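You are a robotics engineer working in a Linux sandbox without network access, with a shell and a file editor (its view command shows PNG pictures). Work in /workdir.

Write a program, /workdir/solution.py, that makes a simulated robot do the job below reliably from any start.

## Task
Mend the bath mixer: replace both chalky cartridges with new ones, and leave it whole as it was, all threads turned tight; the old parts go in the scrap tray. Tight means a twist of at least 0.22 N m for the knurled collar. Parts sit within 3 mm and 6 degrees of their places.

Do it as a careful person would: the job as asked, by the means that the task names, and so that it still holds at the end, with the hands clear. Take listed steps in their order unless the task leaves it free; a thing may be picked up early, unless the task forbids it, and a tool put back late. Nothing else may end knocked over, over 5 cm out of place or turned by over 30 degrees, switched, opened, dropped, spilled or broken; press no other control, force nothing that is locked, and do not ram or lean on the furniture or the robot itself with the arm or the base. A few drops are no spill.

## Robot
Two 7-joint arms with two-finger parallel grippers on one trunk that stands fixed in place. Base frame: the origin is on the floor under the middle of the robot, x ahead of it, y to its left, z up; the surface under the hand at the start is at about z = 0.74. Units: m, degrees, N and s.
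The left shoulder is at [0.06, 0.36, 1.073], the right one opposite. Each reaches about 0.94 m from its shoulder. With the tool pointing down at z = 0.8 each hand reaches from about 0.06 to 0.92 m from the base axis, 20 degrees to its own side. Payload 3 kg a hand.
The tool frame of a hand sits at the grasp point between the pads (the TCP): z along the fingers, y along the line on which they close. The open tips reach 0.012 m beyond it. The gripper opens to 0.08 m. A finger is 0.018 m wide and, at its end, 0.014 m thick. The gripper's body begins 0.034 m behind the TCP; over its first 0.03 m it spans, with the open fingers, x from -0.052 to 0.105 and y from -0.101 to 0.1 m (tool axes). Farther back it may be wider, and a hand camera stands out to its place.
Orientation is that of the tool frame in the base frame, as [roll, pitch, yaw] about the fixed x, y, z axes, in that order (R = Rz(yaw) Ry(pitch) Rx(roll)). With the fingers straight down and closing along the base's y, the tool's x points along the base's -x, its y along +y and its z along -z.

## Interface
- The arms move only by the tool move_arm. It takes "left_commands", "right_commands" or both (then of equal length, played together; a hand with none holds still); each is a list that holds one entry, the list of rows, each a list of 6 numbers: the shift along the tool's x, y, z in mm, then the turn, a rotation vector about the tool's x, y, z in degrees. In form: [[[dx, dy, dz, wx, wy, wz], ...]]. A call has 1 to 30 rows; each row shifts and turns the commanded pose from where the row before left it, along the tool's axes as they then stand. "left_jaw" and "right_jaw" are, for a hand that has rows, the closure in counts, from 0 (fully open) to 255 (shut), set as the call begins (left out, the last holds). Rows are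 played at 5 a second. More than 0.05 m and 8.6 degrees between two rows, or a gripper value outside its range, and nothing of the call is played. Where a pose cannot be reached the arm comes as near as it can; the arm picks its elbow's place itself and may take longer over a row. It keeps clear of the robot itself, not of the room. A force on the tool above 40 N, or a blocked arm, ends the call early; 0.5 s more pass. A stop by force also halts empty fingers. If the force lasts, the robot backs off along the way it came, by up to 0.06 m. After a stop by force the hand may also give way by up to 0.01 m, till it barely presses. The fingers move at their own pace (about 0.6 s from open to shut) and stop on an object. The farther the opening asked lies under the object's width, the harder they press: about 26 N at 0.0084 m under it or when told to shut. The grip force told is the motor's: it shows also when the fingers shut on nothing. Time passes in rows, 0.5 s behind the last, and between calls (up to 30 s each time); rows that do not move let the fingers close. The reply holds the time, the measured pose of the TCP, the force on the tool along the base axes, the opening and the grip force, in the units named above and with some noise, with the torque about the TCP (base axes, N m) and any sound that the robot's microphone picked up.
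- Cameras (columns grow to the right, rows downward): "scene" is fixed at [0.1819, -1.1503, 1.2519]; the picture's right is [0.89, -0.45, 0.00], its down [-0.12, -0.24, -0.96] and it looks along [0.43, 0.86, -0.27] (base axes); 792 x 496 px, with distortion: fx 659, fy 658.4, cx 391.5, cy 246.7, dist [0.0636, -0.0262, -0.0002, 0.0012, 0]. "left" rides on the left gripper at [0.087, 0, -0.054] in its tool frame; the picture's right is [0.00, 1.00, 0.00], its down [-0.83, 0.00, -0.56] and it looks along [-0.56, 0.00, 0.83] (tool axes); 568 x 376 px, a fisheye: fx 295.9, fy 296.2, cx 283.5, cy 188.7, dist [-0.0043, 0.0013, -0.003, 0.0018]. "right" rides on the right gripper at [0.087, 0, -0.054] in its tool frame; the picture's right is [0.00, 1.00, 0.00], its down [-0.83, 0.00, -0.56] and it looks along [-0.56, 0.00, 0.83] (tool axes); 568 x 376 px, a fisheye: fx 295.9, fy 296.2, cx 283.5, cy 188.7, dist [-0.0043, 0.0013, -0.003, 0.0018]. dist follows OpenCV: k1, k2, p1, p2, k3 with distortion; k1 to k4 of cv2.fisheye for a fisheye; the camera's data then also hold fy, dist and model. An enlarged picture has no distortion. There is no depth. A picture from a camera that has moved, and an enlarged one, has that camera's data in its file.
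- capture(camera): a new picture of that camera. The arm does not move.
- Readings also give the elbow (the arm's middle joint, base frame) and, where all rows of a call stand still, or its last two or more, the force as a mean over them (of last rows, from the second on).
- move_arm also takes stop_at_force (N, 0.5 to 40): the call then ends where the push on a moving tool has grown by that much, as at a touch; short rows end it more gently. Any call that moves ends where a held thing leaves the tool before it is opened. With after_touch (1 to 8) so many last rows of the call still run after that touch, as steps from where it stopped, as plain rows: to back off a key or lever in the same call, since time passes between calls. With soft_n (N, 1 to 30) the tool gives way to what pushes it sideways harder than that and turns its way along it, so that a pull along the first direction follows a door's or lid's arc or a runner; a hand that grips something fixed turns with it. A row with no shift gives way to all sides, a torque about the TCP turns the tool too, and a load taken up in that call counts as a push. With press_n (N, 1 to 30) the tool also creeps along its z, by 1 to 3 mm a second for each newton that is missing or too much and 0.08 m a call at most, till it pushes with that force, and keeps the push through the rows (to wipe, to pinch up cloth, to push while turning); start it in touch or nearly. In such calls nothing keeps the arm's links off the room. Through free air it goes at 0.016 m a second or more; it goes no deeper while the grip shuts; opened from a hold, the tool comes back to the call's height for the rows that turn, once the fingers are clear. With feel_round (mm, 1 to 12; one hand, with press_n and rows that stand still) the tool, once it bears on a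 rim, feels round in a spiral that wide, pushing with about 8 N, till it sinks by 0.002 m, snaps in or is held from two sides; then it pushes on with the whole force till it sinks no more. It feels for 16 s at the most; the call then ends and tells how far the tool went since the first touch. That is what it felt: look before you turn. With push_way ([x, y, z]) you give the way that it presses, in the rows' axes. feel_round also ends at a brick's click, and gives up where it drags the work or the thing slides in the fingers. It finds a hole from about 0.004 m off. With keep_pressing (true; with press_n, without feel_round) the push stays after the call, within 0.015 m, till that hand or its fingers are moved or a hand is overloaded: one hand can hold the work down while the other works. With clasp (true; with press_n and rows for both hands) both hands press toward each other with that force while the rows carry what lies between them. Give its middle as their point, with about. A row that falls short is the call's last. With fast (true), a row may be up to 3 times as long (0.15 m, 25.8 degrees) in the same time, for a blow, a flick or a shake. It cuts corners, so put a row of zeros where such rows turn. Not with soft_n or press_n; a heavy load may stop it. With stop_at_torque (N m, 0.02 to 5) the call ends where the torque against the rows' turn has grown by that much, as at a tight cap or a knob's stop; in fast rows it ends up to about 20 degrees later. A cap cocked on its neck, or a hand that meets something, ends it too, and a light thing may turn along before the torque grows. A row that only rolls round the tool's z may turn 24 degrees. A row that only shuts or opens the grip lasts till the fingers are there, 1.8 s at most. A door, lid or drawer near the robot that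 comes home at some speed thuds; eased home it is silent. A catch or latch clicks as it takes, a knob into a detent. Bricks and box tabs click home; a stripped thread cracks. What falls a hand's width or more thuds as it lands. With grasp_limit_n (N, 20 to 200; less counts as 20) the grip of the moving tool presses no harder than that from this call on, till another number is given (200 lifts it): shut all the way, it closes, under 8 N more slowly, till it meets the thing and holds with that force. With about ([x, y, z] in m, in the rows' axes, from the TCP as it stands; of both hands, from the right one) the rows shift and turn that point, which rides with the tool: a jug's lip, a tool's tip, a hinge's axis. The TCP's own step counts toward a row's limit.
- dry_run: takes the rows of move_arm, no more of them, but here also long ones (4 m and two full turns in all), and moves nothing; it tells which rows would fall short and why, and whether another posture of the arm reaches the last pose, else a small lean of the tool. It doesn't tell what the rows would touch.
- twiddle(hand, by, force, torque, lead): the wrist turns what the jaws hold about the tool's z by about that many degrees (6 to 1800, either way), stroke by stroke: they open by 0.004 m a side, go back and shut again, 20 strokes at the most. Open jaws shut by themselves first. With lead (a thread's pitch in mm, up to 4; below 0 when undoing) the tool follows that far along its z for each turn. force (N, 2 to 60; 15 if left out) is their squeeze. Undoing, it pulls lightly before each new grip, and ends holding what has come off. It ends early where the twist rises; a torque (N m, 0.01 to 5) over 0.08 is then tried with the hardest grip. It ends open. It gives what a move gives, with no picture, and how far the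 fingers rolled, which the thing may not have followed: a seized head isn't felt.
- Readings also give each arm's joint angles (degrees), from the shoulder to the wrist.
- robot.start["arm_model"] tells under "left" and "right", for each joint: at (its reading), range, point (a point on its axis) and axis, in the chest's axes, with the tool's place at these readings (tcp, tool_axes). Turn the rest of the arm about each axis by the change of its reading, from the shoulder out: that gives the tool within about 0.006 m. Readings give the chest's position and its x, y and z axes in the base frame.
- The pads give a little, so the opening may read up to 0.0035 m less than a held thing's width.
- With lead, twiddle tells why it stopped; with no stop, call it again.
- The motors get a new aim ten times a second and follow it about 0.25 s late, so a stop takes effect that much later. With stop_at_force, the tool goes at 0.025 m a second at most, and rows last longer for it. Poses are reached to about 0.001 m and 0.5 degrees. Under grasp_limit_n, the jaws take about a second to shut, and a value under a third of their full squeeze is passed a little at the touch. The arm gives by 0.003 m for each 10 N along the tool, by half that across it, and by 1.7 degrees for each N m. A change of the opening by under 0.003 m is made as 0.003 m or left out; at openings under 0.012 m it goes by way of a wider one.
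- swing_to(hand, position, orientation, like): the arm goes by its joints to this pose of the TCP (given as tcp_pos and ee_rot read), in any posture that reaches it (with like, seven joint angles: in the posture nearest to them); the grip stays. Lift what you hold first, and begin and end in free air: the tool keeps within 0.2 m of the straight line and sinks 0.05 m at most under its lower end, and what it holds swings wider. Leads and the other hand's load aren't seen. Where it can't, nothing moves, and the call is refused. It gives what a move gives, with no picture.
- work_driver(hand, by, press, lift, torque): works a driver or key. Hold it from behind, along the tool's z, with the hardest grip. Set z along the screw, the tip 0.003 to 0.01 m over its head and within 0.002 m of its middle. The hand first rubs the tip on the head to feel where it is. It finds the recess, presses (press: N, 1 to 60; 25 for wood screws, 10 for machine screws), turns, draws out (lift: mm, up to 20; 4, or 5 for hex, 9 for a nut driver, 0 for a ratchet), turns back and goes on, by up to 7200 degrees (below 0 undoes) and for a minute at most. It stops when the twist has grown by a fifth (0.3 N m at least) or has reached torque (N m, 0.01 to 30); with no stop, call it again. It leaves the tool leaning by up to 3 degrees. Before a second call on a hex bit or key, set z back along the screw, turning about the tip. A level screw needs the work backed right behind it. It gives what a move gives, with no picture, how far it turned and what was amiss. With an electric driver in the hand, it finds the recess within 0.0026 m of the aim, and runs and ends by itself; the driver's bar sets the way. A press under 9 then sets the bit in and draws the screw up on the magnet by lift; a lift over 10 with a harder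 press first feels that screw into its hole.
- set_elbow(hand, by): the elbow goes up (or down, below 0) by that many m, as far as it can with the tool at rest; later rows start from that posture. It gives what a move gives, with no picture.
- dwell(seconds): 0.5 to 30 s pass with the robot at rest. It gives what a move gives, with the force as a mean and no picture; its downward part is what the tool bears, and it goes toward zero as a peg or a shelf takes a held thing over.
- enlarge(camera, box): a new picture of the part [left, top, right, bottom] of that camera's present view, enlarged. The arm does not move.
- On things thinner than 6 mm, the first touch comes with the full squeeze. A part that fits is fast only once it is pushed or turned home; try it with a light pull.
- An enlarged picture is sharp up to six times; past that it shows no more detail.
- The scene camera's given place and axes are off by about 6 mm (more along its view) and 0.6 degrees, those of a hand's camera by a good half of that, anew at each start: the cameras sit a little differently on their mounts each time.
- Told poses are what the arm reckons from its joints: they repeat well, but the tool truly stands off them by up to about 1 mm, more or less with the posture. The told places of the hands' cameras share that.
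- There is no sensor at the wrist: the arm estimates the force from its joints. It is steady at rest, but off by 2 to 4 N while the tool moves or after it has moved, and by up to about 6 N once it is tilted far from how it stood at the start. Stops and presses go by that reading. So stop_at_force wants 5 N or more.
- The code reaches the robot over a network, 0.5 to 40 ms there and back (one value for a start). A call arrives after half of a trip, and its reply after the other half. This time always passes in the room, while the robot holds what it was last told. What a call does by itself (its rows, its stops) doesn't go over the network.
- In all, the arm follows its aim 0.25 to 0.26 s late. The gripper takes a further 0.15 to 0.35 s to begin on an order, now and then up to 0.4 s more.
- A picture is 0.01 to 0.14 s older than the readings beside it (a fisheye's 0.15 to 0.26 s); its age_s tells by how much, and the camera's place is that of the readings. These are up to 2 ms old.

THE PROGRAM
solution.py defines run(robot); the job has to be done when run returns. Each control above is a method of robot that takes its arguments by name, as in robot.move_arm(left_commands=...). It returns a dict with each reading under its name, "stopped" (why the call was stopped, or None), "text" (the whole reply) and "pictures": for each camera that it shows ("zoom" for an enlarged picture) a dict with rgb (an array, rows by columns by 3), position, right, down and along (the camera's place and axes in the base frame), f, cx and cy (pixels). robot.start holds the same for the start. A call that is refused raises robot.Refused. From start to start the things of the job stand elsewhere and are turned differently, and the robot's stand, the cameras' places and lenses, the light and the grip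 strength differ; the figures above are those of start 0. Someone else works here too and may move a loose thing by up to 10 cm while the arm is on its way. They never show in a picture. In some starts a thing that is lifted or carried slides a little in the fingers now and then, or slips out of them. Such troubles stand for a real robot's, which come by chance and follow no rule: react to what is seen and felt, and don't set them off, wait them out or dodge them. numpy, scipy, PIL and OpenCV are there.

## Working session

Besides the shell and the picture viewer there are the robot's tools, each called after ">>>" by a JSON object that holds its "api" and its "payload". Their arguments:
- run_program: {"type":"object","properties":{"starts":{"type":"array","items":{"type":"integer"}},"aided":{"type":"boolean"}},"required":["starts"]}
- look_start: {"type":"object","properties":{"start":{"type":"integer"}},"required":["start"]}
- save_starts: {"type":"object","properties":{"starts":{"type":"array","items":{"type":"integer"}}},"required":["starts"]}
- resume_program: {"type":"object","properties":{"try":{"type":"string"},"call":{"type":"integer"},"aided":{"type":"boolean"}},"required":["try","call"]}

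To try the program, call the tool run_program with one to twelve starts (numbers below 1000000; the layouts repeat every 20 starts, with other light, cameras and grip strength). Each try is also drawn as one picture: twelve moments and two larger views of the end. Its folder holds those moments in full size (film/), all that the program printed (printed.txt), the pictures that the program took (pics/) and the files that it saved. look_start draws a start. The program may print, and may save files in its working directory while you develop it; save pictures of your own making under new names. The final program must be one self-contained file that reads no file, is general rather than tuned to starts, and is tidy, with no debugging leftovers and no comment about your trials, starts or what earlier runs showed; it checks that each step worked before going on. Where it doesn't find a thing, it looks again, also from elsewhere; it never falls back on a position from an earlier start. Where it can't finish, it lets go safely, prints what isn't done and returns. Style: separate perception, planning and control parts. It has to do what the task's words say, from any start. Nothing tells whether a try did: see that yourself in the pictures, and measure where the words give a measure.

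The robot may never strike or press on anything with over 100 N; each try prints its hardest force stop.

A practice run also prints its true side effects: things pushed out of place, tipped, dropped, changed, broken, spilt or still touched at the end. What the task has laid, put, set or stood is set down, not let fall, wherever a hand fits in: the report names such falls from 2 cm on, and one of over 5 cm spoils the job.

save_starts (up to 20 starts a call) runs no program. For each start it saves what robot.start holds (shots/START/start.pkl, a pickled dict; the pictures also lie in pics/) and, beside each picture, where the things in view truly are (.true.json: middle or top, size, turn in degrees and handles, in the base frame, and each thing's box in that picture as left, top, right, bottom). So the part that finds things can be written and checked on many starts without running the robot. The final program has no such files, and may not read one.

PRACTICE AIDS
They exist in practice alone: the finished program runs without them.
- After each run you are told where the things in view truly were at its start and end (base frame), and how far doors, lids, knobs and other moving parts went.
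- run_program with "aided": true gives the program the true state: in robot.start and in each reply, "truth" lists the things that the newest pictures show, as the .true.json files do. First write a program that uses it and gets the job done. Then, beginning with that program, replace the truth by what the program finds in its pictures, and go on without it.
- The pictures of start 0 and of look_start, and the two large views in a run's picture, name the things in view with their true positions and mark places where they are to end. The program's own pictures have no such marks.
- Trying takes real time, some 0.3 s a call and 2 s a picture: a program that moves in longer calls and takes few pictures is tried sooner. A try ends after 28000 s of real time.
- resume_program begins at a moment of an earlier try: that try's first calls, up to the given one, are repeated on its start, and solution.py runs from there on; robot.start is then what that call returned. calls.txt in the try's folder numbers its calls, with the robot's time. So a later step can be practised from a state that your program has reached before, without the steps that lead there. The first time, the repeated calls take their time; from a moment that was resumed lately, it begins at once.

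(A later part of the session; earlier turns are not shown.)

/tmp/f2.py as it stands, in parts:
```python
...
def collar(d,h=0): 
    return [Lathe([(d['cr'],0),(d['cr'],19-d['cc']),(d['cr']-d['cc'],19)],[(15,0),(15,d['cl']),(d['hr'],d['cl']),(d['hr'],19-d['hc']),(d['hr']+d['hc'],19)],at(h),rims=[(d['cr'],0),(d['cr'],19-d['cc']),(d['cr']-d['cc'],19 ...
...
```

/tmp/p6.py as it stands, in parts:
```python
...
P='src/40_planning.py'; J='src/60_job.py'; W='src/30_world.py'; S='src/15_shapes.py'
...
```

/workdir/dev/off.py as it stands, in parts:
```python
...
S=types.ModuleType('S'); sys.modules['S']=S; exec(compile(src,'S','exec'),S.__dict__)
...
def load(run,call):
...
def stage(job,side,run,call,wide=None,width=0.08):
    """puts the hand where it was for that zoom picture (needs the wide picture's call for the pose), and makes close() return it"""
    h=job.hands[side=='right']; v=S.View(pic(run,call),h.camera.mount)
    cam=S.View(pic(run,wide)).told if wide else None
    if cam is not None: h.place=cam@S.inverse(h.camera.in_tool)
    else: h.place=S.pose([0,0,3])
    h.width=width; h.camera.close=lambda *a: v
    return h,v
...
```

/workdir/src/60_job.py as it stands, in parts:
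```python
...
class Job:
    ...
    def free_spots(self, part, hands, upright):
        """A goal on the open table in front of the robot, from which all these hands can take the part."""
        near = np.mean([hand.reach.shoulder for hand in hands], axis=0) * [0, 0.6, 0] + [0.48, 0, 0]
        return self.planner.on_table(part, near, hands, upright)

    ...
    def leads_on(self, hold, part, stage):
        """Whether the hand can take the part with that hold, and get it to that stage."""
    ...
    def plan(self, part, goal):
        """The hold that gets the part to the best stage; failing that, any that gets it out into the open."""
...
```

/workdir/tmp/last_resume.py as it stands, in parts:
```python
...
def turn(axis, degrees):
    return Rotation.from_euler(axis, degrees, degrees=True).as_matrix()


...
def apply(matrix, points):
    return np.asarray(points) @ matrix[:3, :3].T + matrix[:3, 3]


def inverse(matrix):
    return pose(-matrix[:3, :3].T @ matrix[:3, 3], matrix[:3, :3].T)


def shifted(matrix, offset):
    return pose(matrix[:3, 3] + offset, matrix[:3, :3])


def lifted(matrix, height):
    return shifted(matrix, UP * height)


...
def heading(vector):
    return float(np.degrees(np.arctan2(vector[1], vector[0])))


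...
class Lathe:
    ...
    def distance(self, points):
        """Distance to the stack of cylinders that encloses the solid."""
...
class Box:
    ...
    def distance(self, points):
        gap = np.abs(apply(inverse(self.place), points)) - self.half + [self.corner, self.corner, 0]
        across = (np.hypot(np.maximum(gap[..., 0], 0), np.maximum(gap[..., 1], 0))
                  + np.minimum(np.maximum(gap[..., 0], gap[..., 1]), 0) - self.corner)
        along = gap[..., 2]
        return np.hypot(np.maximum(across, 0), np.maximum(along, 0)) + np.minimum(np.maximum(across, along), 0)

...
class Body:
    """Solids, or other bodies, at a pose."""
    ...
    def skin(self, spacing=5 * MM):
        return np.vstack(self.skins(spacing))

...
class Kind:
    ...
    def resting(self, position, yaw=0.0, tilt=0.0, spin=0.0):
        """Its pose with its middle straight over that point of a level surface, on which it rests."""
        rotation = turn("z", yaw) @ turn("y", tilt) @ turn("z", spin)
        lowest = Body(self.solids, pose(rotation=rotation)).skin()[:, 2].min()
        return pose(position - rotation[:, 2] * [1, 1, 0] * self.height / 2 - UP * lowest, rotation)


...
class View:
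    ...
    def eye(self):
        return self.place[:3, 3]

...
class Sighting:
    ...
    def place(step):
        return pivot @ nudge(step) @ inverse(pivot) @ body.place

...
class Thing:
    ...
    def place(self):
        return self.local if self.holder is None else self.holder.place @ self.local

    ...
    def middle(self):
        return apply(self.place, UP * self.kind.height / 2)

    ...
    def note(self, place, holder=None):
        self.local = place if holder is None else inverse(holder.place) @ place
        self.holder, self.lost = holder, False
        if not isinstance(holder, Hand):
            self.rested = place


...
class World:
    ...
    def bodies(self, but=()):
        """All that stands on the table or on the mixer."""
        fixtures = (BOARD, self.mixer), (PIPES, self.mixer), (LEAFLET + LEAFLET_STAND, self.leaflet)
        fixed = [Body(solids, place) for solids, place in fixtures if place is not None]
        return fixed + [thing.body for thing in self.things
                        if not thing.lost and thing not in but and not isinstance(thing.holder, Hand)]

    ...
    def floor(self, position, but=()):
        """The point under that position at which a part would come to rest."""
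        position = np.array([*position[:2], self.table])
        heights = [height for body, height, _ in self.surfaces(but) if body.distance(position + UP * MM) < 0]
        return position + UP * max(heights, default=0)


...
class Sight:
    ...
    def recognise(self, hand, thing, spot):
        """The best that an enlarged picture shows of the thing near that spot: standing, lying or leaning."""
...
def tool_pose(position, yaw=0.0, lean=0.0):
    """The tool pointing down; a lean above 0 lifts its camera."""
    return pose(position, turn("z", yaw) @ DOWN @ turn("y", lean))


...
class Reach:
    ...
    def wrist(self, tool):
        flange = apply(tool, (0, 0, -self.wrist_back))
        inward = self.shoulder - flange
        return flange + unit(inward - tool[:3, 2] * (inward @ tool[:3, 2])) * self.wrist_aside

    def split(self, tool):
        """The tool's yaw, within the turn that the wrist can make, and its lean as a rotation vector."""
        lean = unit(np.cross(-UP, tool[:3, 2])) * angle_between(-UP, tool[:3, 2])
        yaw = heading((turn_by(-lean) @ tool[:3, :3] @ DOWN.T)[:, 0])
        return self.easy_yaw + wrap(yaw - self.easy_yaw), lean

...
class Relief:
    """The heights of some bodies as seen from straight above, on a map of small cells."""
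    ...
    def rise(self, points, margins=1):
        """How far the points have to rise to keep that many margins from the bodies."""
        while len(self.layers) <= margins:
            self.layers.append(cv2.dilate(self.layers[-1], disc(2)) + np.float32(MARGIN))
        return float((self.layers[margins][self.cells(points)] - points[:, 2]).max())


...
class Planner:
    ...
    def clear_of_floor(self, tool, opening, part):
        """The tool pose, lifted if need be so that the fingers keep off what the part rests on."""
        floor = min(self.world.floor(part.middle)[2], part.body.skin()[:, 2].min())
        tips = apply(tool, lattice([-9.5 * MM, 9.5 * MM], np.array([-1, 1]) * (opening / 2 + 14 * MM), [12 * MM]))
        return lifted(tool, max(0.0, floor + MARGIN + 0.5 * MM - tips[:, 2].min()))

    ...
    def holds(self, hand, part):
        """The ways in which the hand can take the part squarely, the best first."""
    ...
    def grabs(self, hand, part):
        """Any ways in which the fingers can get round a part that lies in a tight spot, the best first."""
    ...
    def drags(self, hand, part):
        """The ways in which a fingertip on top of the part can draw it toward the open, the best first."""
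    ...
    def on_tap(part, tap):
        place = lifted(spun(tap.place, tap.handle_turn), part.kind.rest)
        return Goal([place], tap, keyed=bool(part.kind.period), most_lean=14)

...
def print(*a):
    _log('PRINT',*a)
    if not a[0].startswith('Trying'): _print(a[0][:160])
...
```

```bash
cd /workdir && cat > dev/corridor.py <<'E'
import sys,time,collections; sys.path.insert(0,'/workdir/dev')
from off import *
import off
def stuck():
    job=load('033_start24',307); w=job.world; job.can_follow=lambda h,p: True
    part=min(w.spares,key=lambda s:-s.middle[0]); part.lost=True
    h,v=stage(job,'left','047_start564',384,383); h.camera.mount=np.eye(4); v.place=v.told
    s=job.sight.recognise(h,part,np.array([0.811,0.09,0.755])); 
    part.note(S.shifted(s.place,np.array([0.811,0.09,0.755])-S.apply(s.place,S.UP*0.032)))
    return job,part
if __name__=='__main__':
    job,part=stuck(); w=job.world; P=job.planner
    print(part.middle,part.tilt,S.heading(part.place[:3,2]),'leaflet',w.leaflet[:3,3],S.heading(w.leaflet[:3,0]),'mixer',w.mixer[:3,3])
    for h in job.hands:
        print(h.side,len(list(P.holds(h,part))),len(list(P.grabs(h,part))),len(list(P.drags(h,part))))
    h=job.hands[0]
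    rel={n:S.Relief([b]) for n,b in zip(('board','pipes','leaflet'),w.bodies([part]))}; rel['taps']=S.Relief([t.body for t in w.taps])
    for yaw0 in (0,180):
      for lean in S.LEANS:
        tool=S.tool_pose(part.middle,S.heading(part.place[:3,2])+90+yaw0,lean); tool=P.clear_of_floor(tool,0.074,part)
        hull=P.hull(h,tool,0.074)
        print(round(h.reach.split(tool)[0]),lean,'z',round(tool[2,3],4),'slack',round(1000*(h.reach.length-np.linalg.norm(h.reach.wrist(tool)-h.reach.shoulder))),{n:round(r.rise(hull)*1000) for n,r in rel.items()})
E
python3 dev/corridor.py
```

```text
[0.811 0.09  0.755] 80.42905068833026 -101.59318177382896 leaflet [0.8611 0.175  0.7402] -4.086047935442727 mixer [0.73   0.0705 0.74  ]
left 0 3 24
right 0 0 0
-12 0 z 0.7555 slack 1 {'board': -26, 'pipes': 0, 'leaflet': -31, 'taps': 5}
-12 -12 z 0.7572 slack 37 {'board': -18, 'pipes': 16, 'leaflet': -64, 'taps': 23}
-12 12 z 0.7572 slack -41 {'board': -31, 'pipes': -18, 'leaflet': -5, 'taps': -15}
-12 -24 z 0.7583 slack 65 {'board': 1, 'pipes': 33, 'leaflet': -740, 'taps': 42}
-12 24 z 0.7583 slack -87 {'board': -73, 'pipes': -41, 'leaflet': 19, 'taps': -80}
-12 -34 z 0.7588 slack 80 {'board': 21, 'pipes': 50, 'leaflet': -739, 'taps': 59}
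-12 36 z 0.7588 slack -133 {'board': -82, 'pipes': -740, 'leaflet': 97, 'taps': -740}
-12 48 z 0.7586 slack -179 {'board': -101, 'pipes': -740, 'leaflet': 161, 'taps': -740}
-192 0 z 0.7555 slack 1 {'board': -26, 'pipes': -81, 'leaflet': 64, 'taps': -60}
-192 -12 z 0.7572 slack -41 {'board': -31, 'pipes': -106, 'leaflet': 101, 'taps': -85}
-192 12 z 0.7572 slack 37 {'board': -18, 'pipes': 9, 'leaflet': 15, 'taps': 9}
-192 -24 z 0.7583 slack -87 {'board': -58, 'pipes': -164, 'leaflet': 130, 'taps': -170}
-192 24 z 0.7583 slack 65 {'board': -7, 'pipes': 25, 'leaflet': -36, 'taps': 29}
-192 -34 z 0.7588 slack -126 {'board': -207, 'pipes': -739, 'leaflet': 158, 'taps': -739}
-192 36 z 0.7588 slack 82 {'board': -1, 'pipes': 41, 'leaflet': -89, 'taps': 42}
-192 48 z 0.7586 slack 86 {'board': 14, 'pipes': 56, 'leaflet': -740, 'taps': 58}
```

```bash
cd /workdir && cat > /tmp/c2.py <<'E'
import sys; sys.path.insert(0,'/workdir/dev')
from corridor import *
job,part=stuck(); w=job.world; P=job.planner; h=job.hands[0]; p0=part.place
for d in ((0,0),(0.002,0),(-0.002,0),(0,-0.003),(0.002,-0.003),(0.004,0)):
    part.note(S.shifted(p0,np.r_[d,0])); t=time.time()
    g=list(P.grabs(h,part)); t1=time.time(); dr=list(P.drags(h,part))
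    st=job.free_spots(part,[h],False)
    print(d,'grabs',[(round(h.reach.split(x.tool)[0]),round(np.linalg.norm(h.reach.split(x.tool)[1])),round(x.opening,3),job.leads_on(x,part,st)) for x in g],'drags',collections.Counter(round(S.heading(x.drag)) for x in dr),f'{t1-t:.1f}s {time.time()-t1:.1f}s')
E
python3 /tmp/c2.py; grep -h -A12 "\] drag" runs/0[23]*/log.txt | grep "drag\|recognise.*sup 0.[5-9]\|check .*sup" | cut -c1-150 | head -40; grep -h "   ->.*\[.*\]$" runs/0[23]*/log.txt | head -20
```

```text
(0, 0) grabs [(3, 9, np.float64(0.078), False), (3, 9, np.float64(0.078), False), (3, 9, 0.08, False)] drags Counter({80: 24}) 2.3s 1.0s
(0.002, 0) grabs [(3, 9, np.float64(0.078), False)] drags Counter() 2.2s 0.6s
(-0.002, 0) grabs [(3, 9, np.float64(0.078), False), (3, 9, np.float64(0.078), False), (3, 9, 0.08, False)] drags Counter({80: 25, -80: 23}) 2.2s 1.1s
(0, -0.003) grabs [(3, 9, np.float64(0.078), False)] drags Counter({80: 21}) 2.1s 0.7s
(0.002, -0.003) grabs [(3, 9, np.float64(0.078), False)] drags Counter() 2.1s 0.6s
(0.004, 0) grabs [(18, 9, np.float64(0.076), False)] drags Counter() 2.1s 0.6s
[1918 t4963] drag ['old cold cartridge']
[1923 t4976]   fit977 recognise old cold cartridge sup 0.67 [ 0.8471 -0.0218  0.7508] tilt 79.8 yaw 179 moved [-3.7  0.5  1.2] err [-1.3 -0.4  1.4] 3.
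[1925 t4983]   fit978 check old cold cartridge sup 0.68 [ 0.8471 -0.0212  0.7497] tilt 80.1 yaw 179 moved [-0.   0.6  0.4] err [-1.4  0.2  0.3] 1.2s
[1940 t5004]   fit979 recognise new cartridge sup 0.78 [0.7963 0.1426 0.7401] tilt 0.1 yaw 0 moved [-6.5 -7.5  0.1] err [1.3 1.7 0.1] 0.5s
[1953 t5042] drag ['old cold cartridge']
[1961 t5074]   fit993 check old cold cartridge sup 0.68 [ 0.8518 -0.0219  0.7502] tilt 80.3 yaw 170 moved [-0.5  0.5  0.8] err [-0.6  0.6  0.6] 1.4s
[551 t1057] drag ['hot handle']
[557 t1070]   fit151 check hot handle sup 0.65 [0.6163 0.1598 0.7402] tilt 0.7 yaw 79 moved [-0.6  0.7  0.2] err [ 0.1 -0.2 -0.3] 0.9s
[571 t1089]   fit152 recognise hot handle sup 0.50 [0.5747 0.175  0.7395] tilt 0.1 yaw 74 moved [-3.5  0.8 -0.5] err [ 0.6 -1.  -1. ] 1.1s
[572 t1089]   fit154 recognise cold handle sup 0.56 [0.5376 0.0542 0.7391] tilt 0.2 yaw 0 moved [-7.8  7.9 -0.9] err [-0.4 -1.7 -1.4] 0.8s
[573 t1089]   fit156 recognise cold handle sup 0.50 [0.5747 0.1751 0.7394] tilt 0.1 yaw 74 moved [-3.5  0.8 -0.6] err [ 0.7 -0.9 -1.1] 1.0s
[16 t984] drag ['hot handle']
[22 t1021]   fit11 check hot handle sup 0.54 [0.4109 0.1579 0.7482] tilt 48.7 yaw 52 moved [-0.5  0.4 -1.1] err [-0.1 -1.7  0.1] 1.3s
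[22 t1021]   fit12 check hot handle sup 0.54 [0.4109 0.1579 0.7481] tilt 48.7 yaw 52 moved [ 0.1 -0.  -0.1] err [-0.  -1.7 -0. ] 0.8s
[28 t1028]   fit15 recognise hot handle sup 0.58 [0.4115 0.1575 0.7452] tilt 48.4 yaw 53 moved [ 0.2 -0.  -1. ] err [ 0.5 -2.  -2.9] 0.7s
[34 t1041] drag ['hot handle']
[40 t1078]   fit19 check hot handle sup 0.64 [0.4117 0.1584 0.7474] tilt 48.4 yaw 52 moved [ 0.4  0.6 -1.9] err [ 0.7 -1.2 -0.6] 1.2s
[46 t1085]   fit22 recognise hot handle sup 0.58 [0.4113 0.1573 0.7452] tilt 48.4 yaw 53 moved [ 0.2 -0.  -1. ] err [ 0.4 -2.2 -2.9] 0.6s
[52 t1098] drag ['hot handle']
[58 t1136]   fit26 check hot handle sup 0.56 [0.4101 0.1577 0.7487] tilt 49.0 yaw 53 moved [-1.4 -0.1 -0.6] err [-0.9 -1.9  0.6] 1.1s
[58 t1136]   fit27 check hot handle sup 0.56 [0.4101 0.1577 0.7487] tilt 49.0 yaw 53 moved [ 0. -0. -0.] err [-0.8 -2.   0.5] 0.7s
[64 t1142]   fit30 recognise hot handle sup 0.58 [0.4112 0.1573 0.7452] tilt 48.4 yaw 53 moved [ 0.2 -0.  -1. ] err [ 0.2 -2.2 -2.8] 0.6s
[70 t1156] drag ['hot handle']
[76 t1193]   fit34 check hot handle sup 0.69 [0.4111 0.158  0.7477] tilt 48.6 yaw 53 moved [-0.4  0.1 -1.6] err [ 0.2 -1.6 -0.3] 1.2s
[90 t1212]   fit36 recognise hot handle sup 0.58 [0.4216 0.1631 0.7495] tilt 63.5 yaw 54 moved [-4.1  1.  -1.5] err [-1.  -2.  -1.1] 6.8s
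[90 t1212]   fit37 recognise hot handle sup 0.58 [0.4218 0.1631 0.7489] tilt 63.5 yaw 54 moved [ 0.3 -0.1 -0.6] err [-0.7 -2.  -1.7] 0.6s
[857 t1973] drag ['cold handle']
[862 t1982]   fit308 check cold handle sup 0.69 [ 0.6511 -0.1305  0.74  ] tilt 0.1 yaw 12 moved [0.5 0.1 0. ] err [ 0.1 -0.5 -0.5] 1.0s
[876 t2002]   fit309 recognise scrap tray sup 0.59 [ 0.6649 -0.2673  0.7396] tilt 0.5 yaw 90 moved [15.3 -9.  -0.4] err [1.9 1.8 0.1] 1.0s
[879 t2002]   fit314 recognise cold handle sup 0.54 [ 0.6058 -0.1306  0.7399] tilt 0.1 yaw 17 moved [-9.2 -0.4 -0.1] err [-0.2 -0.6 -0.6] 0.9s
[1918 t4963]    -> right [ 0.8291 -0.0671  0.7816] yaw 0 lean 24 None 0.08 [ 0.0078 -0.0443  0.    ]
[1953 t5042]    -> right [ 0.8445 -0.0642  0.7815] yaw 15 lean 24 None 0.08 [ 0.0078 -0.0443  0.    ]
[551 t1057]    -> left [0.6033 0.1106 0.7976] yaw -18 lean 27 None 0.08 [-0.0423  0.0154  0.    ]
[16 t984]    -> left [0.416  0.1623 0.7988] yaw -0 lean 0 None 0.0 [-0.0345  0.0289  0.    ]
[34 t1041]    -> left [0.416  0.1156 0.7988] yaw -0 lean 0 None 0.08 [-0.0345  0.0289  0.    ]
[52 t1098]    -> left [0.416  0.2096 0.7988] yaw -0 lean 0 None 0.08 [-0.0345  0.0289  0.    ]
[70 t1156]    -> left [0.4162 0.1626 0.7988] yaw 30 lean 0 None 0.0 [-0.0345  0.0289  0.    ]
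[857 t1973]    -> right [ 0.6174 -0.0974  0.7847] yaw 45 lean 0 None 0.08 [-0.045  0.     0.   ]
```

```bash
cd /workdir && cat > dev/chains.py <<'E'
# offline: a part falls near the mixer in a real layout; follow plans (drags simulated) till a grip is found
import sys,time,collections,re; sys.path.insert(0,'/workdir/dev')
from off import *
def states():
    out={}
    for run in sorted(os.listdir('/workdir/runs')):
        f=f'/workdir/runs/{run}/log.txt'
        if not os.path.exists(f) or not '021'<=run[:3]<='034': continue
        calls=[int(m[1]) for l in open(f) if (m:=re.match(r"\[(\d+) .*plan \['new cartridge",l))]
        if calls and calls[0]>200 and os.path.exists(f'/workdir/runs/{run}/state{calls[0]:04d}.pkl'): out[int(run.split('start')[1])%20]=(run,calls[0])
    return out
ST=states()
def case(seed):
    rng=np.random.default_rng(seed); lay=sorted(ST)[seed%len(ST)]; job=load(*ST[lay]); w=job.world
    job.can_follow=lambda h,p: True
    for h in job.hands: h.joints=[0]*7
    tap=w.taps[rng.integers(2)]; k=rng.choice(3,p=[0.6,0.25,0.15]); part=[tap.new,tap.collar,tap.handle][k]
    if k:
        for t in w.taps: t.new.note(S.lifted(t.place,0.06),t)
    if k==2:
        for t in w.taps: t.collar.note(S.lifted(t.place,0.0715),t)
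    part.lost=True
    tilt,spin=[[(81,0),(104,0),(81,0)],[(0,0),(180,0),(90,0)],[(0,0),(180,0),(62,45),(155,45)]][k][rng.integers([3,3,4][k])]; yaw=rng.uniform(0,360)
    bodies=[S.Body(S.HOLLOW_TRAY,b.place) if b.solids is S.TRAY else b for b in w.bodies([part])]
    def at(p): return part.kind.resting(w.floor(p),yaw,tilt,spin)
    def free(pl):
        sk=S.Body(part.kind.solids,S.lifted(pl,0.001)).skin(); return min(b.distance(sk).min() for b in bodies)>0
    while True:
        a=rng.uniform(-1,1)*np.pi*(0.5 if seed%3 else 1); p=tap.middle+rng.uniform(0.04,0.15)*np.array([np.cos(a),np.sin(a),0]); yaw=rng.uniform(0,360)
        if free(at(p)) and (w.leaflet is None or S.apply(S.inverse(w.leaflet),p)[0]<0): break
    if rng.random()<0.5:
        d=S.turn('z',yaw+rng.choice([90,-90]))[:,0]*0.002
        for _ in range(40):
            if not free(at(p+d)): break
            p=p+d
    part.note(at(p)); return job,part,tap,k,lay,rng,at,free,p
def chain(seed):
    job,part,tap,k,lay,rng,at,free,p=case(seed); w=job.world; first=part.middle; n=0; out='endless'; path=[]
    for n in range(12):
        try: hold=job.plan(part,job.planner.on_tap(part,tap))
        except S.Trouble: out='none'; break
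        if hold.drag is None: out='hold' if hold.grasp else 'grab'; break
        job.planner.tried.append(hold.tool); d=S.turn('z',rng.normal(0,6))@hold.drag*rng.uniform(0.6,1)/10; path.append(round(S.heading(hold.drag)))
        for _ in range(10):
            if free(at(p+d)): p=p+d
        part.note(at(p))
    rel=lambda q:((q-w.mixer[:3,3])[:2]*1000).round().astype(int).tolist()
    print(seed,'lay',lay,['cart','collar','handle'][k],f'tilt {part.tilt:.0f} head {S.heading(part.place[:3,2]):.0f}',out,n,'from',rel(first),'to',rel(part.middle),'mixer',w.mixer[:2,3].round(2),
          'leaf',None if w.leaflet is None else int(S.apply(S.inverse(w.leaflet),part.middle)[0]*1000),path,flush=True)
if __name__=='__main__':
    seeds=eval(sys.argv[1])
    for s in seeds: chain(s)
E
python3 -c "
import sys; sys.path.insert(0,'dev'); import chains; print(sorted(chains.ST))"
export OMP_NUM_THREADS=1 OPENBLAS_NUM_THREADS=1
(timeout 560 python3 dev/chains.py "range(0,100)" > tmp/ch_a0.txt 2>&1 &  timeout 560 python3 dev/chains.py "range(100,200)" > tmp/ch_a1.txt 2>&1; wait); cat tmp/ch_a?.txt | awk '{print $4,$9,($10>0?"dragged":"")}' | sort | uniq -c; grep -h "none\|endless" tmp/ch_a?.txt
```

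```text
[0, 1, 2, 3, 4, 5, 6, 7, 8, 9, 10, 11, 12, 13, 14, 15, 16, 17, 18, 19]
      2 cart endless dragged
     42 cart grab 
      4 cart grab dragged
     68 cart hold 
      1 cart hold dragged
      1 cart none 
     10 collar grab 
      1 collar grab dragged
     35 collar hold 
      1 collar hold dragged
      3 collar none 
      1 collar none dragged
      1 handle endless dragged
     10 handle grab 
      2 handle grab dragged
     14 handle hold 
      2 handle hold dragged
      2 handle none 
8 lay 8 handle tilt 180 head 39 none 0 from [80, -91] to [80, -91] mixer [0.68 0.02] leaf -20 []
28 lay 8 handle tilt 155 head -65 none 0 from [48, -16] to [48, -16] mixer [0.68 0.02] leaf -52 []
45 lay 5 cart tilt 104 head -79 endless 11 from [-36, 14] to [-50, 18] mixer [ 0.73 -0.03] leaf -150 [160, 140, 160, 140, 140, 140, 140, 140, 140, 140, 140, 140]
62 lay 2 collar tilt 180 head -27 none 0 from [91, 3] to [91, 3] mixer [0.78 0.02] leaf -130 []
84 lay 4 handle tilt 62 head -95 endless 11 from [-49, -32] to [-49, -32] mixer [0.73 0.07] leaf -170 [-160, -160, -160, -160, -160, -160, -160, -160, -160, -160, -140, -160]
108 lay 8 collar tilt 90 head 27 none 0 from [34, 32] to [34, 32] mixer [0.68 0.02] leaf -66 []
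124 lay 4 collar tilt 90 head -22 none 1 from [66, -28] to [82, -58] mixer [0.73 0.07] leaf -37 [-60]
142 lay 2 cart tilt 81 head 126 endless 11 from [49, 27] to [49, 27] mixer [0.78 0.02] leaf -170 [0, -20, 0, 0, 0, -20, 0, 0, 0, 0, -40, -20]
175 lay 15 cart tilt 104 head 90 none 0 from [29, -22] to [29, -22] mixer [ 0.68 -0.03] leaf -87 []
180 lay 0 collar tilt 180 head -59 none 0 from [162, 39] to [162, 39] mixer [ 0.73 -0.03] leaf -20 []
```

```bash
cd /workdir && md5sum solution.py final_047.py && wc -l src/*.py && cat src/40_planning.py
```

```text
2849891114c85159a121afc42b7242b0  solution.py
2849891114c85159a121afc42b7242b0  final_047.py
    30 src/00_head.py
   214 src/10_geometry.py
   108 src/15_shapes.py
   256 src/20_view.py
   503 src/30_world.py
   403 src/40_planning.py
   136 src/50_control.py
   564 src/60_job.py
  2214 total


# ======================================================================================================
# Planning: which hand takes a part how, and where it goes
# ======================================================================================================

DOWN = turn("y", 180)      # the tool pointing down, with its camera on the robot's side
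SPARE_OPENING = 24 * MM    # how much wider than a part the jaws open,
TIGHT_OPENING = 10 * MM    # and how much where there is little room
CARRY_HEIGHT = 38 * MM     # of a load over the table
FREE_HEIGHT = 0.16         # of an empty hand over the table
MEETING = np.array([0.45, 0.0, 0.0])    # over this point one hand passes a part to the other
MARGIN = 3 * MM            # the least gap that a hand keeps
DRAG = 45 * MM             # how far a part is drawn out of a corner at one go
LEANS = (0, -12, 12, -24, 24, -34, 36, 48)
FINGERTIPS = ((0.0, (-14, 14)), (0.08, (40, 54)), (0.08, (-54, -40)))    # an opening, and the tip's span in mm


def tool_pose(position, yaw=0.0, lean=0.0):
    """The tool pointing down; a lean above 0 lifts its camera."""
    return pose(position, turn("z", yaw) @ DOWN @ turn("y", lean))


def cheapest_first(options, surcharge):
    """The options, each given after its cost, by that cost plus a surcharge that is worked out as late as may be."""
    heap = [(cost, index, False, option) for index, (cost, option) in enumerate(options) if cost < np.inf]
    heapq.heapify(heap)
    while heap:
        cost, index, settled, option = heapq.heappop(heap)
        if settled:
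            yield option
        elif (extra := surcharge(option)) < np.inf:
            heapq.heappush(heap, (cost + extra, index, True, option))


class Reach:
    """What an arm can reach, going by its model."""

    def __init__(self, start, side):
        model = start["arm_model"][side]
        points, tool = np.array(model["point"]), np.array(model["tool_axes"]).T
        self.shoulder = start["chest position"] + points[1] @ np.array(start["chest axes"])
        self.length = np.linalg.norm(points[3] - points[1]) + np.linalg.norm(points[5] - points[3])
        wrist = (points[5] - model["tcp"]) @ tool
        self.wrist_back, self.wrist_aside = -wrist[2], np.hypot(*wrist[:2])
        self.easy_joints = [float(angle) for angle in model["at"]]
        self.mid_roll, self.roll_sense = np.mean(model["range"][6]), np.sign(model["axis"][6] @ tool[:, 2])
        self.easy_yaw = heading((tool @ DOWN.T)[:, 0]) + (self.mid_roll - model["at"][6]) * model["axis"][6][2]

    def wrist(self, tool):
        flange = apply(tool, (0, 0, -self.wrist_back))
        inward = self.shoulder - flange
        return flange + unit(inward - tool[:3, 2] * (inward @ tool[:3, 2])) * self.wrist_aside

    def split(self, tool):
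        """The tool's yaw, within the turn that the wrist can make, and its lean as a rotation vector."""
        lean = unit(np.cross(-UP, tool[:3, 2])) * angle_between(-UP, tool[:3, 2])
        yaw = heading((turn_by(-lean) @ tool[:3, :3] @ DOWN.T)[:, 0])
        return self.easy_yaw + wrap(yaw - self.easy_yaw), lean

    def strain(self, tool, yaw=0.0):
        """How awkward a pose is for the arm, or infinity; `yaw` is the tool's turn that suits best."""
        slack = self.length - np.linalg.norm(self.wrist(tool) - self.shoulder)
        own_yaw, lean = self.split(tool)
        if slack < 0.008 or abs(own_yaw - self.easy_yaw) > 150:
            return np.inf
        return max(0.0, 0.03 - slack) / 0.01 + abs(own_yaw - yaw) / 90 + np.linalg.norm(lean) / 8

    def way(self, start, end, step, turn_step):
        """Poses from one to the other, with the wrist turning the way that it can."""
        (first_yaw, first_lean), (last_yaw, last_lean) = self.split(start), self.split(end)
        turning = abs(last_yaw - first_yaw) + np.linalg.norm(last_lean - first_lean)
        count = int(np.ceil(max(np.linalg.norm(end[:3, 3] - start[:3, 3]) / step, turning / turn_step, 1)))
        states = np.linspace([*start[:3, 3], first_yaw, *first_lean], [*end[:3, 3], last_yaw, *last_lean], count + 1)
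        return [pose(state[:3], turn_by(state[4:]) @ turn("z", state[3]) @ DOWN) for state in states[1:]]


class Relief:
    """The heights of some bodies as seen from straight above, on a map of small cells."""
    CELL, CORNER, SIZE = MARGIN / 2, np.array([0.15, -0.66]), (660, 880)

    def __init__(self, bodies):
        bodies = [Body(HOLLOW_TRAY, body.place) if body.solids is TRAY else body for body in bodies]
        points = np.vstack([np.zeros((1, 3)), *(body.skin(MARGIN) for body in bodies)])
        self.layers = [np.zeros(self.SIZE, np.float32)]
        np.maximum.at(self.layers[0], self.cells(points), points[:, 2])

    def cells(self, points):
        return tuple(np.clip((points[:, :2] - self.CORNER) / self.CELL, 0, np.subtract(self.SIZE, 1)).astype(int).T)

    def rise(self, points, margins=1):
        """How far the points have to rise to keep that many margins from the bodies."""
        while len(self.layers) <= margins:
            self.layers.append(cv2.dilate(self.layers[-1], disc(2)) + np.float32(MARGIN))
        return float((self.layers[margins][self.cells(points)] - points[:, 2]).max())


@functools.cache
def hand_skin(opening_mm):
    return np.vstack([Body(jaws(opening_mm * MM), np.eye(4)).skin(), Body(WRIST, np.eye(4)).skin(10 * MM)])


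@dataclass(eq=False)
class Goal:
    """Where a part is to be set down."""
    places: list
    holder: Thing = None
    keyed: bool = False        # whether its turn about its axis matters
    most_lean: float = 56.0    # of the tool
    tips: tuple = ()           # the angles by which the part may be tipped when it is let go


@dataclass
class Hold:
    """A way of taking a part."""
    hand: "Hand"
    tool: np.ndarray
    grasp: Grasp               # None if the fingers just take it as it comes
    opening: float
    drag: np.ndarray = None    # if it is not gripped at all: the way that a fingertip draws it


class Planner:
    """Works out poses and ways for the hands from what is known of the world.  It moves nothing."""

    def __init__(self, world):
        self.world = world
        self.tried = []    # the tool poses tried since a part last came to hand or to rest

    def relief(self, but=()):
        return Relief(self.world.bodies(but) + self.world.hazards())

    def with_tap(self, part, holder):
        """The part and, if it is on a tap or meant for one, the tap and all that is on it."""
        return [part, holder, *self.world.held_by(holder)] if holder in self.world.taps else [part]

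    @staticmethod
    def hull(hand, tool, opening):
        """Points on the outside of the hand and of its wrist."""
        joint = Body(JOINT, pose(hand.reach.wrist(tool)))
        return np.vstack([apply(tool, hand_skin(round(opening / MM))), joint.skin(10 * MM)])

    def crowding(self, hand, tool, opening, relief):
        """How tight it is for the hand to come straight down to that pose, from 0 on, or infinity."""
        hull = self.hull(hand, tool, opening)
        if hull[:, 2].min() < self.world.table + MARGIN or relief.rise(hull) > 0:
            return np.inf
        return 1.5 * sum(relief.rise(hull, margins) > 0 for margins in (2, 3, 4))

    def is_free(self, hand, tool):
        """Whether the open hand has reach and room at that pose."""
        return hand.reach.strain(tool) < np.inf and self.relief().rise(self.hull(hand, tool, FULL_OPENING), 4) < 0

    def lookout(self, hand, spot, yaw, lean, distance):
        """The pose from which the hand's camera looks at that spot of the table, if the hand can take it."""
        target = np.array([*spot[:2], self.world.table])
        tool = tool_pose((0, 0, 0), yaw, lean)
        tool = shifted(tool, target - apply(tool @ hand.camera.in_tool, UP * distance))
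        return tool if self.is_free(hand, tool) else None

    def clear_of_floor(self, tool, opening, part):
        """The tool pose, lifted if need be so that the fingers keep off what the part rests on."""
        floor = min(self.world.floor(part.middle)[2], part.body.skin()[:, 2].min())
        tips = apply(tool, lattice([-9.5 * MM, 9.5 * MM], np.array([-1, 1]) * (opening / 2 + 14 * MM), [12 * MM]))
        return lifted(tool, max(0.0, floor + MARGIN + 0.5 * MM - tips[:, 2].min()))

    def misgiving(self, tool):
        """A surcharge for a pose that has just been tried in vain."""
        return 6 * sum(np.abs(tool - other)[:3, :3].max() < 0.35 and np.abs(tool - other)[:3, 3].max() < 0.015
                       for other in self.tried)

    def holds(self, hand, part):
        """The ways in which the hand can take the part squarely, the best first."""
        place, kind, options = part.place, part.kind, []
        on_tap = part.holder in self.world.taps
        screwed = on_tap and kind is COLLARS and not part.lying
        if kind.period:
            closings = [(spun(place, 45 + 90 * quarter)[:3, 1], 0) for quarter in range(4)]
        elif part.lying:
            across = unit(np.cross(place[:3, 2], UP))
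            closings = [(turn("z", side + off) @ across, abs(off) / 4) for side in (0, 180) for off in (0, -15, 15)]
        else:
            closings = [(turn("z", angle)[:, 1], 0) for angle in range(0, 360, 15)]
        grasps = kind.grasps[:1] if on_tap else kind.low_grasps * part.lying + kind.grasps
        leans = (0,) if screwed else (0, -6, 6, -12, 12, -20, 20, -30, 30, 40, 50)
        for (rank, grasp), (closing, skew), lean in itertools.product(enumerate(grasps), closings, leans):
            if abs(closing[2]) < 0.4:
                tool = backed(tool_pose(apply(place, UP * grasp.height), heading(closing) - 90, lean), grasp.beyond)
                tool = self.clear_of_floor(tool, grasp.width, part)
                cost = hand.reach.strain(tool, hand.reach.easy_yaw * screwed) + 5 * rank + skew + self.misgiving(tool)
                if part.lying and part.tilt < 70:
                    cost += angle_between(tool[:3, 2], -place[:3, 2]) / 6
                options += [(cost + extra, Hold(hand, tool, grasp, grasp.width + spare))
                            for spare, extra in ((SPARE_OPENING, 0), (TIGHT_OPENING, 4))]
        relief = self.relief(self.with_tap(part, part.holder))
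        return cheapest_first(options, lambda hold: self.crowding(hand, hold.tool, hold.opening, relief))

    def grabs(self, hand, part):
        """Any ways in which the fingers can get round a part that lies in a tight spot, the best first."""
        own, relief = Relief([part.body]), Relief(self.world.bodies([part]))
        skin, options = part.body.skin(2 * MM), []
        heights = [part.kind.height / 2, *(height for height in part.kind.ends if part.lying)]
        centres = [apply(part.place, UP * height) for height in heights]
        for centre, skew, lean, roll in itertools.product(centres, range(0, 360, 15), LEANS, (0, -9, 9, -18, 18)):
            tool = tool_pose(centre, heading(part.place[:3, 2]) + skew, lean) @ pose(rotation=turn("x", roll))
            local = apply(inverse(tool), skin)
            between = local[np.abs(local[:, 0]) < 15 * MM, 1]
            least = np.ptp(between) + TIGHT_OPENING
            cost = hand.reach.strain(tool) + 3 * bool(skew % 90 and part.lying) + self.misgiving(tool)
            if least > FULL_OPENING or cost == np.inf:
                continue
            for opening, aside in ((least, 0), *itertools.product([(least + FULL_OPENING) / 2, FULL_OPENING], (-1, 1))):
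                shift = (between.min() + between.max() + aside * (opening - least)) / 2
                moved = self.clear_of_floor(tool @ pose((0, shift, 0)), opening, part)
                if abs((inverse(moved) @ [*centre, 1])[2]) < 9 * MM:
                    options.append((cost + (opening - least) / 0.015, Hold(hand, moved, None, opening)))

        def crowding(hold):
            if own.rise(self.hull(hand, hold.tool, hold.opening)) > 0:
                return np.inf
            return max(self.crowding(hand, hold.tool, width, relief) for width in np.linspace(hold.opening, 0.02, 3))

        return cheapest_first(options, crowding)

    def drags(self, hand, part):
        """The ways in which a fingertip on top of the part can draw it toward the open, the best first."""
        others, skin = self.world.bodies([part]), part.body.skin(2 * MM)
        relief, top = Relief(others), skin[skin[:, 2] > skin[:, 2].max() - MM].mean(axis=0)
        ways = np.array([turn("z", angle)[:, 0] * DRAG for angle in range(0, 360, 20)])

        def room(points):
            return np.min([body.distance(points) for body in others], axis=0)

        gains = room(part.middle + ways) - room(part.middle) - 0.3 * ways[:, 0]
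        ways = [(gain, way) for gain, way in zip(gains, ways)
                if gain > 5 * MM and room(np.linspace(skin, skin + way, 4)[1:]).min() > -2 * MM]
        options = []
        for (opening, pad), yaw, lean, roll in itertools.product(FINGERTIPS, range(0, 360, 15), LEANS, (0, -12, 12)):
            tool = tool_pose((0, 0, 0), yaw, lean) @ pose(rotation=turn("x", roll))
            tips = apply(tool, lattice([-9.5, 9.5], pad, [12]) * MM)
            tool = shifted(tool, top - tips[tips[:, 2] < tips[:, 2].min() + MM].mean(axis=0))
            cost = self.crowding(hand, tool, opening, relief) + self.misgiving(tool)
            if cost < np.inf:
                options += [(cost + hand.reach.strain(tool) - gain / (5 * MM), Hold(hand, tool, None, opening, way))
                            for gain, way in ways]
        return cheapest_first(options, lambda hold: sum(
            self.crowding(hand, shifted(hold.tool, share * hold.drag), hold.opening, relief) for share in (0.5, 1)))

    def is_blocked(self, hold, part):
        """Whether a known thing stands where the hand is to go."""
        bodies = self.world.bodies(self.with_tap(part, part.holder))
        return Relief(bodies).rise(self.hull(hold.hand, hold.tool, hold.opening), 0) > 0

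    @staticmethod
    def follow(tool, part, before):
        """The tool pose that was meant for the part at the pose `before`, moved along with it."""
        if part.kind.period:
            yaw = heading((part.place[:3, :3] @ before[:3, :3].T)[:, 0])
        else:
            yaw = wrap(heading(part.place[:3, 2]) - heading(before[:3, 2])) if part.lying else 0.0
        return swivelled(shifted(tool, part.middle - apply(before, UP * part.kind.height / 2)), part.middle, yaw)

    def puts(self, hand, part, grip, width, goal):
        """The poses at which the hand can set the part down, the best first; `grip` is its pose in the tool."""
        kind, options, on_tap = part.kind, [], goal.holder in self.world.taps
        firm = abs(inverse(grip)[2, 3] - kind.grasps[0].height - kind.grasps[0].beyond) < 6 * MM
        spins, tips = range(0, 360, 90 if goal.keyed else 15), (0, *goal.tips, *np.negative(goal.tips))
        for (rank, level), spin, tip in itertools.product(enumerate(goal.places), spins, tips):
            middle = apply(level, UP * kind.height / 2)
            place = swivelled(level, middle, spin)
            if tip:
                place = swivelled(place, middle, tip, (place @ inverse(grip))[:3, 1])
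                place = lifted(place, level[2, 3] - Body(kind.solids, place).skin()[:, 2].min())
            tool = place @ inverse(grip)
            if angle_between(tool[:3, 2], -UP) <= goal.most_lean and (firm or not on_tap):
                cost = hand.reach.strain(tool) + 0.3 * rank + 3 * (goal.keyed and spin != 0) + abs(tip) / 2
                options.append((cost + self.misgiving(tool), place))
        relief = self.relief(self.with_tap(part, goal.holder))

        def crowding(place):
            if not on_tap and not self.has_room(part, place, goal.holder):
                return np.inf
            return self.crowding(hand, place @ inverse(grip), width + SPARE_OPENING, relief)

        return cheapest_first(options, crowding)

    @staticmethod
    def takes(taker, part, grip, width):
        """The ways in which the other hand can take the part out of a hand, in that hand's tool frame."""
        options, giver = [], Body(jaws(width + SPARE_OPENING) + WRIST, np.eye(4))
        spins = heading(inverse(grip)[:3, 1]) + np.arange(0, 360, part.kind.period or 30)
        for (rank, grasp), spin, lean in itertools.product(enumerate(part.kind.grasps), spins, (0, -12, 12, -25, 25)):
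            tool = grip @ backed(tool_pose(UP * grasp.height, spin, lean), grasp.beyond)
            options.append((5 * rank + abs(lean) / 4, Hold(taker, tool, grasp, grasp.width + SPARE_OPENING)))

        def crowding(hold):
            skin = Body(jaws(hold.opening), hold.tool).skin(), Body(WRIST, hold.tool).skin(10 * MM)
            shifts = 0, -0.02 * hold.tool[:3, 2], -0.05 * hold.tool[:3, 2], 0.02 * UP, 0.05 * UP
            gap = min(giver.distance(np.vstack(skin) + shift).min() for shift in shifts)
            return np.inf if gap < 4 * MM else max(0.0, 8 * MM - gap) / MM

        return cheapest_first(options, crowding)

    def meetings(self, giver, part, grip, width, taker):
        """Poses at which a hand can hold out its part, each with the hold that the other takes, the best first."""
        relief, toward = self.relief(), unit((taker.reach.shoulder - giver.reach.shoulder) * [0, 1, 0])
        options = []
        for rank, hold in enumerate(itertools.islice(self.takes(taker, part, grip, width), 4)):
            for roll in range(0, 360, 15):
                tool = pose(MEETING + UP * self.world.table, turn("y", roll) @ turn_onto(UP - hold.tool[:3, 2], toward))
                hulls = [self.hull(giver, tool, width + SPARE_OPENING), Body(part.kind.solids, tool @ grip).skin()]
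                hulls += [self.hull(taker, backed(tool @ hold.tool, back), hold.opening) for back in (0, 0.06, 0.12)]
                lift = self.lift(np.vstack(hulls), relief, CARRY_HEIGHT)
                tool = lifted(tool, lift + 0.01)
                held = Hold(taker, tool @ hold.tool, hold.grasp, hold.opening)
                strain = sum(hand.reach.strain(place, hand.reach.easy_yaw)
                             for hand, place in ((giver, tool), (taker, held.tool)))
                options.append((strain + 0.3 * rank + lift / 0.03, (tool, held)))
        return cheapest_first(options, lambda option: 0)

    @staticmethod
    def set_at(part, spot, upright):
        """The part's pose on a level surface at that spot: upright, or as it last lay."""
        if upright or angle_between(part.rested[:3, 2], UP) < 50:
            return pose(spot)
        place = pose(-part.rested[:3, 2] * part.kind.height / 2, part.rested[:3, :3])
        return shifted(place, spot - UP * Body(part.kind.solids, place).skin()[:, 2].min())

    def on_table(self, part, near, hands, upright=True):
        """Free spots of the table, near a point, that all these hands reach with ease."""
        spots = lattice(np.arange(0.36, 0.72, 0.02), np.arange(-0.44, 0.45, 0.02), [self.world.table])
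        room = np.min([body.distance(spots + UP * height) for body in self.world.bodies([part]) + self.world.hazards()
                       for height in (0.01, 0.05)], axis=0)
        costs = np.linalg.norm((spots - near)[:, :2], axis=1) + 5 * np.maximum(0.09 - room, 0)
        costs[room < 0.05] = np.inf
        for hand in hands:
            distance = np.linalg.norm((spots - hand.reach.shoulder)[:, :2], axis=1)
            costs[(distance > hand.reach.length - 0.02) | (distance < 0.36)] = np.inf
        chosen = []
        while len(chosen) < 6 and costs.min() < np.inf:
            chosen.append(spots[costs.argmin()])
            costs[np.linalg.norm(spots - chosen[-1], axis=1) < 0.05] = np.inf
        if not chosen:
            raise Trouble(f"the table has no room for the {part.name}")
        return Goal([self.set_at(part, spot, upright) for spot in chosen], tips=part.kind.settles * upright)

    def in_tray(self, part):
        """Spots well inside the tray, as far from what is in it as may be."""
        tray = self.world.tray
        spots = apply(tray.place, lattice([-0.024, 0, 0.024], [-0.024, 0, 0.024], [TRAY_FLOOR]))
        others = [other.body.distance(spots + UP * 0.01) for other in self.world.held_by(tray) if other is not part]
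        room = np.min(others, axis=0) if others else 0.06 - np.abs(np.linalg.norm(spots - tray.middle, axis=1) - 0.026)
        return Goal([self.set_at(part, spot, False) for spot in spots[np.argsort(-room)]], tray, most_lean=35)

    def has_room(self, part, place, tray):
        """Whether the part would stand free at that pose, and well inside the tray if it is meant for that."""
        skin = Body(part.kind.solids, place).skin()
        if tray is not None and (tray.lost or np.abs(apply(inverse(tray.place), skin)[:, :2]).max() > 0.05):
            return False
        others = self.world.bodies([part, tray]) + self.world.hazards()
        return all(body.distance(skin).min() > 4 * MM for body in others)

    @staticmethod
    def on_tap(part, tap):
        place = lifted(spun(tap.place, tap.handle_turn), part.kind.rest)
        return Goal([place], tap, keyed=bool(part.kind.period), most_lean=14)

    def lift(self, points, relief, least):
        """How far the points have to rise to keep well over the relief, and `least` over the table."""
        return max(relief.rise(points, 4), self.world.table + least - points[:, 2].min())

    def over_the_top(self, hand, way, relief):
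        """The poses of a way, lifted into one arch over all that stands under it; a load is kept low."""
        load = [Body(part.kind.solids, part.local).skin() for part in self.world.held_by(hand)]
        opening, least = (hand.width, CARRY_HEIGHT) if load else (FULL_OPENING, FREE_HEIGHT)
        straight = np.array([tool[2, 3] for tool in way])
        hulls = (np.vstack([self.hull(hand, tool, opening), *(apply(tool, skin) for skin in load)]) for tool in way)
        heights = straight + [self.lift(hull, relief, least) for hull in hulls]
        heights = np.max([heights, np.r_[heights[1:], 0], np.r_[0, heights[:-1]]], axis=0)
        kept = [0, -1] if load else slice(None)
        heights[kept] = np.maximum(heights, straight)[kept]
        heights = np.minimum(np.maximum.accumulate(heights), np.maximum.accumulate(heights[::-1])[::-1])
        return [lifted(tool, rise) for tool, rise in zip(way, heights - straight)]

    def routes(self, hand, target):
        """Ways from over the hand to over the target, the best first; a load rather goes round things than over."""
        relief, start, reach = self.relief(), hand.place, hand.reach
        straight = [start, *reach.way(start, target, 0.015, 8)]
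        ways = [straight]
        if self.world.held_by(hand) and level_distance(start[:3, 3], target[:3, 3]) > 0.1:
            for offset in lattice([-0.18, -0.12, -0.06, 0], [-0.12, -0.06, 0, 0.06, 0.12], [0]):
                corner = shifted(straight[len(straight) // 2], offset)
                if offset.any() and reach.strain(corner) < np.inf:
                    ways.append([start, *reach.way(start, corner, 0.015, 8), *reach.way(corner, target, 0.015, 8)])
        routes = [self.over_the_top(hand, way, relief) for way in ways]
        lowest = min(tool[2, 3] for route in routes for tool in route)

        def exposure(route):
            points = np.array([tool[:3, 3] for tool in route])
            return np.linalg.norm(np.diff(points[:, :2], axis=0), axis=1) @ (points[1:, 2] - lowest + 0.015)

        costs = [exposure(route) for route in routes]
        return [routes[index] for index in np.argsort(costs)[:4] if costs[index] < 0.9 * costs[0]] + routes[:1]
```

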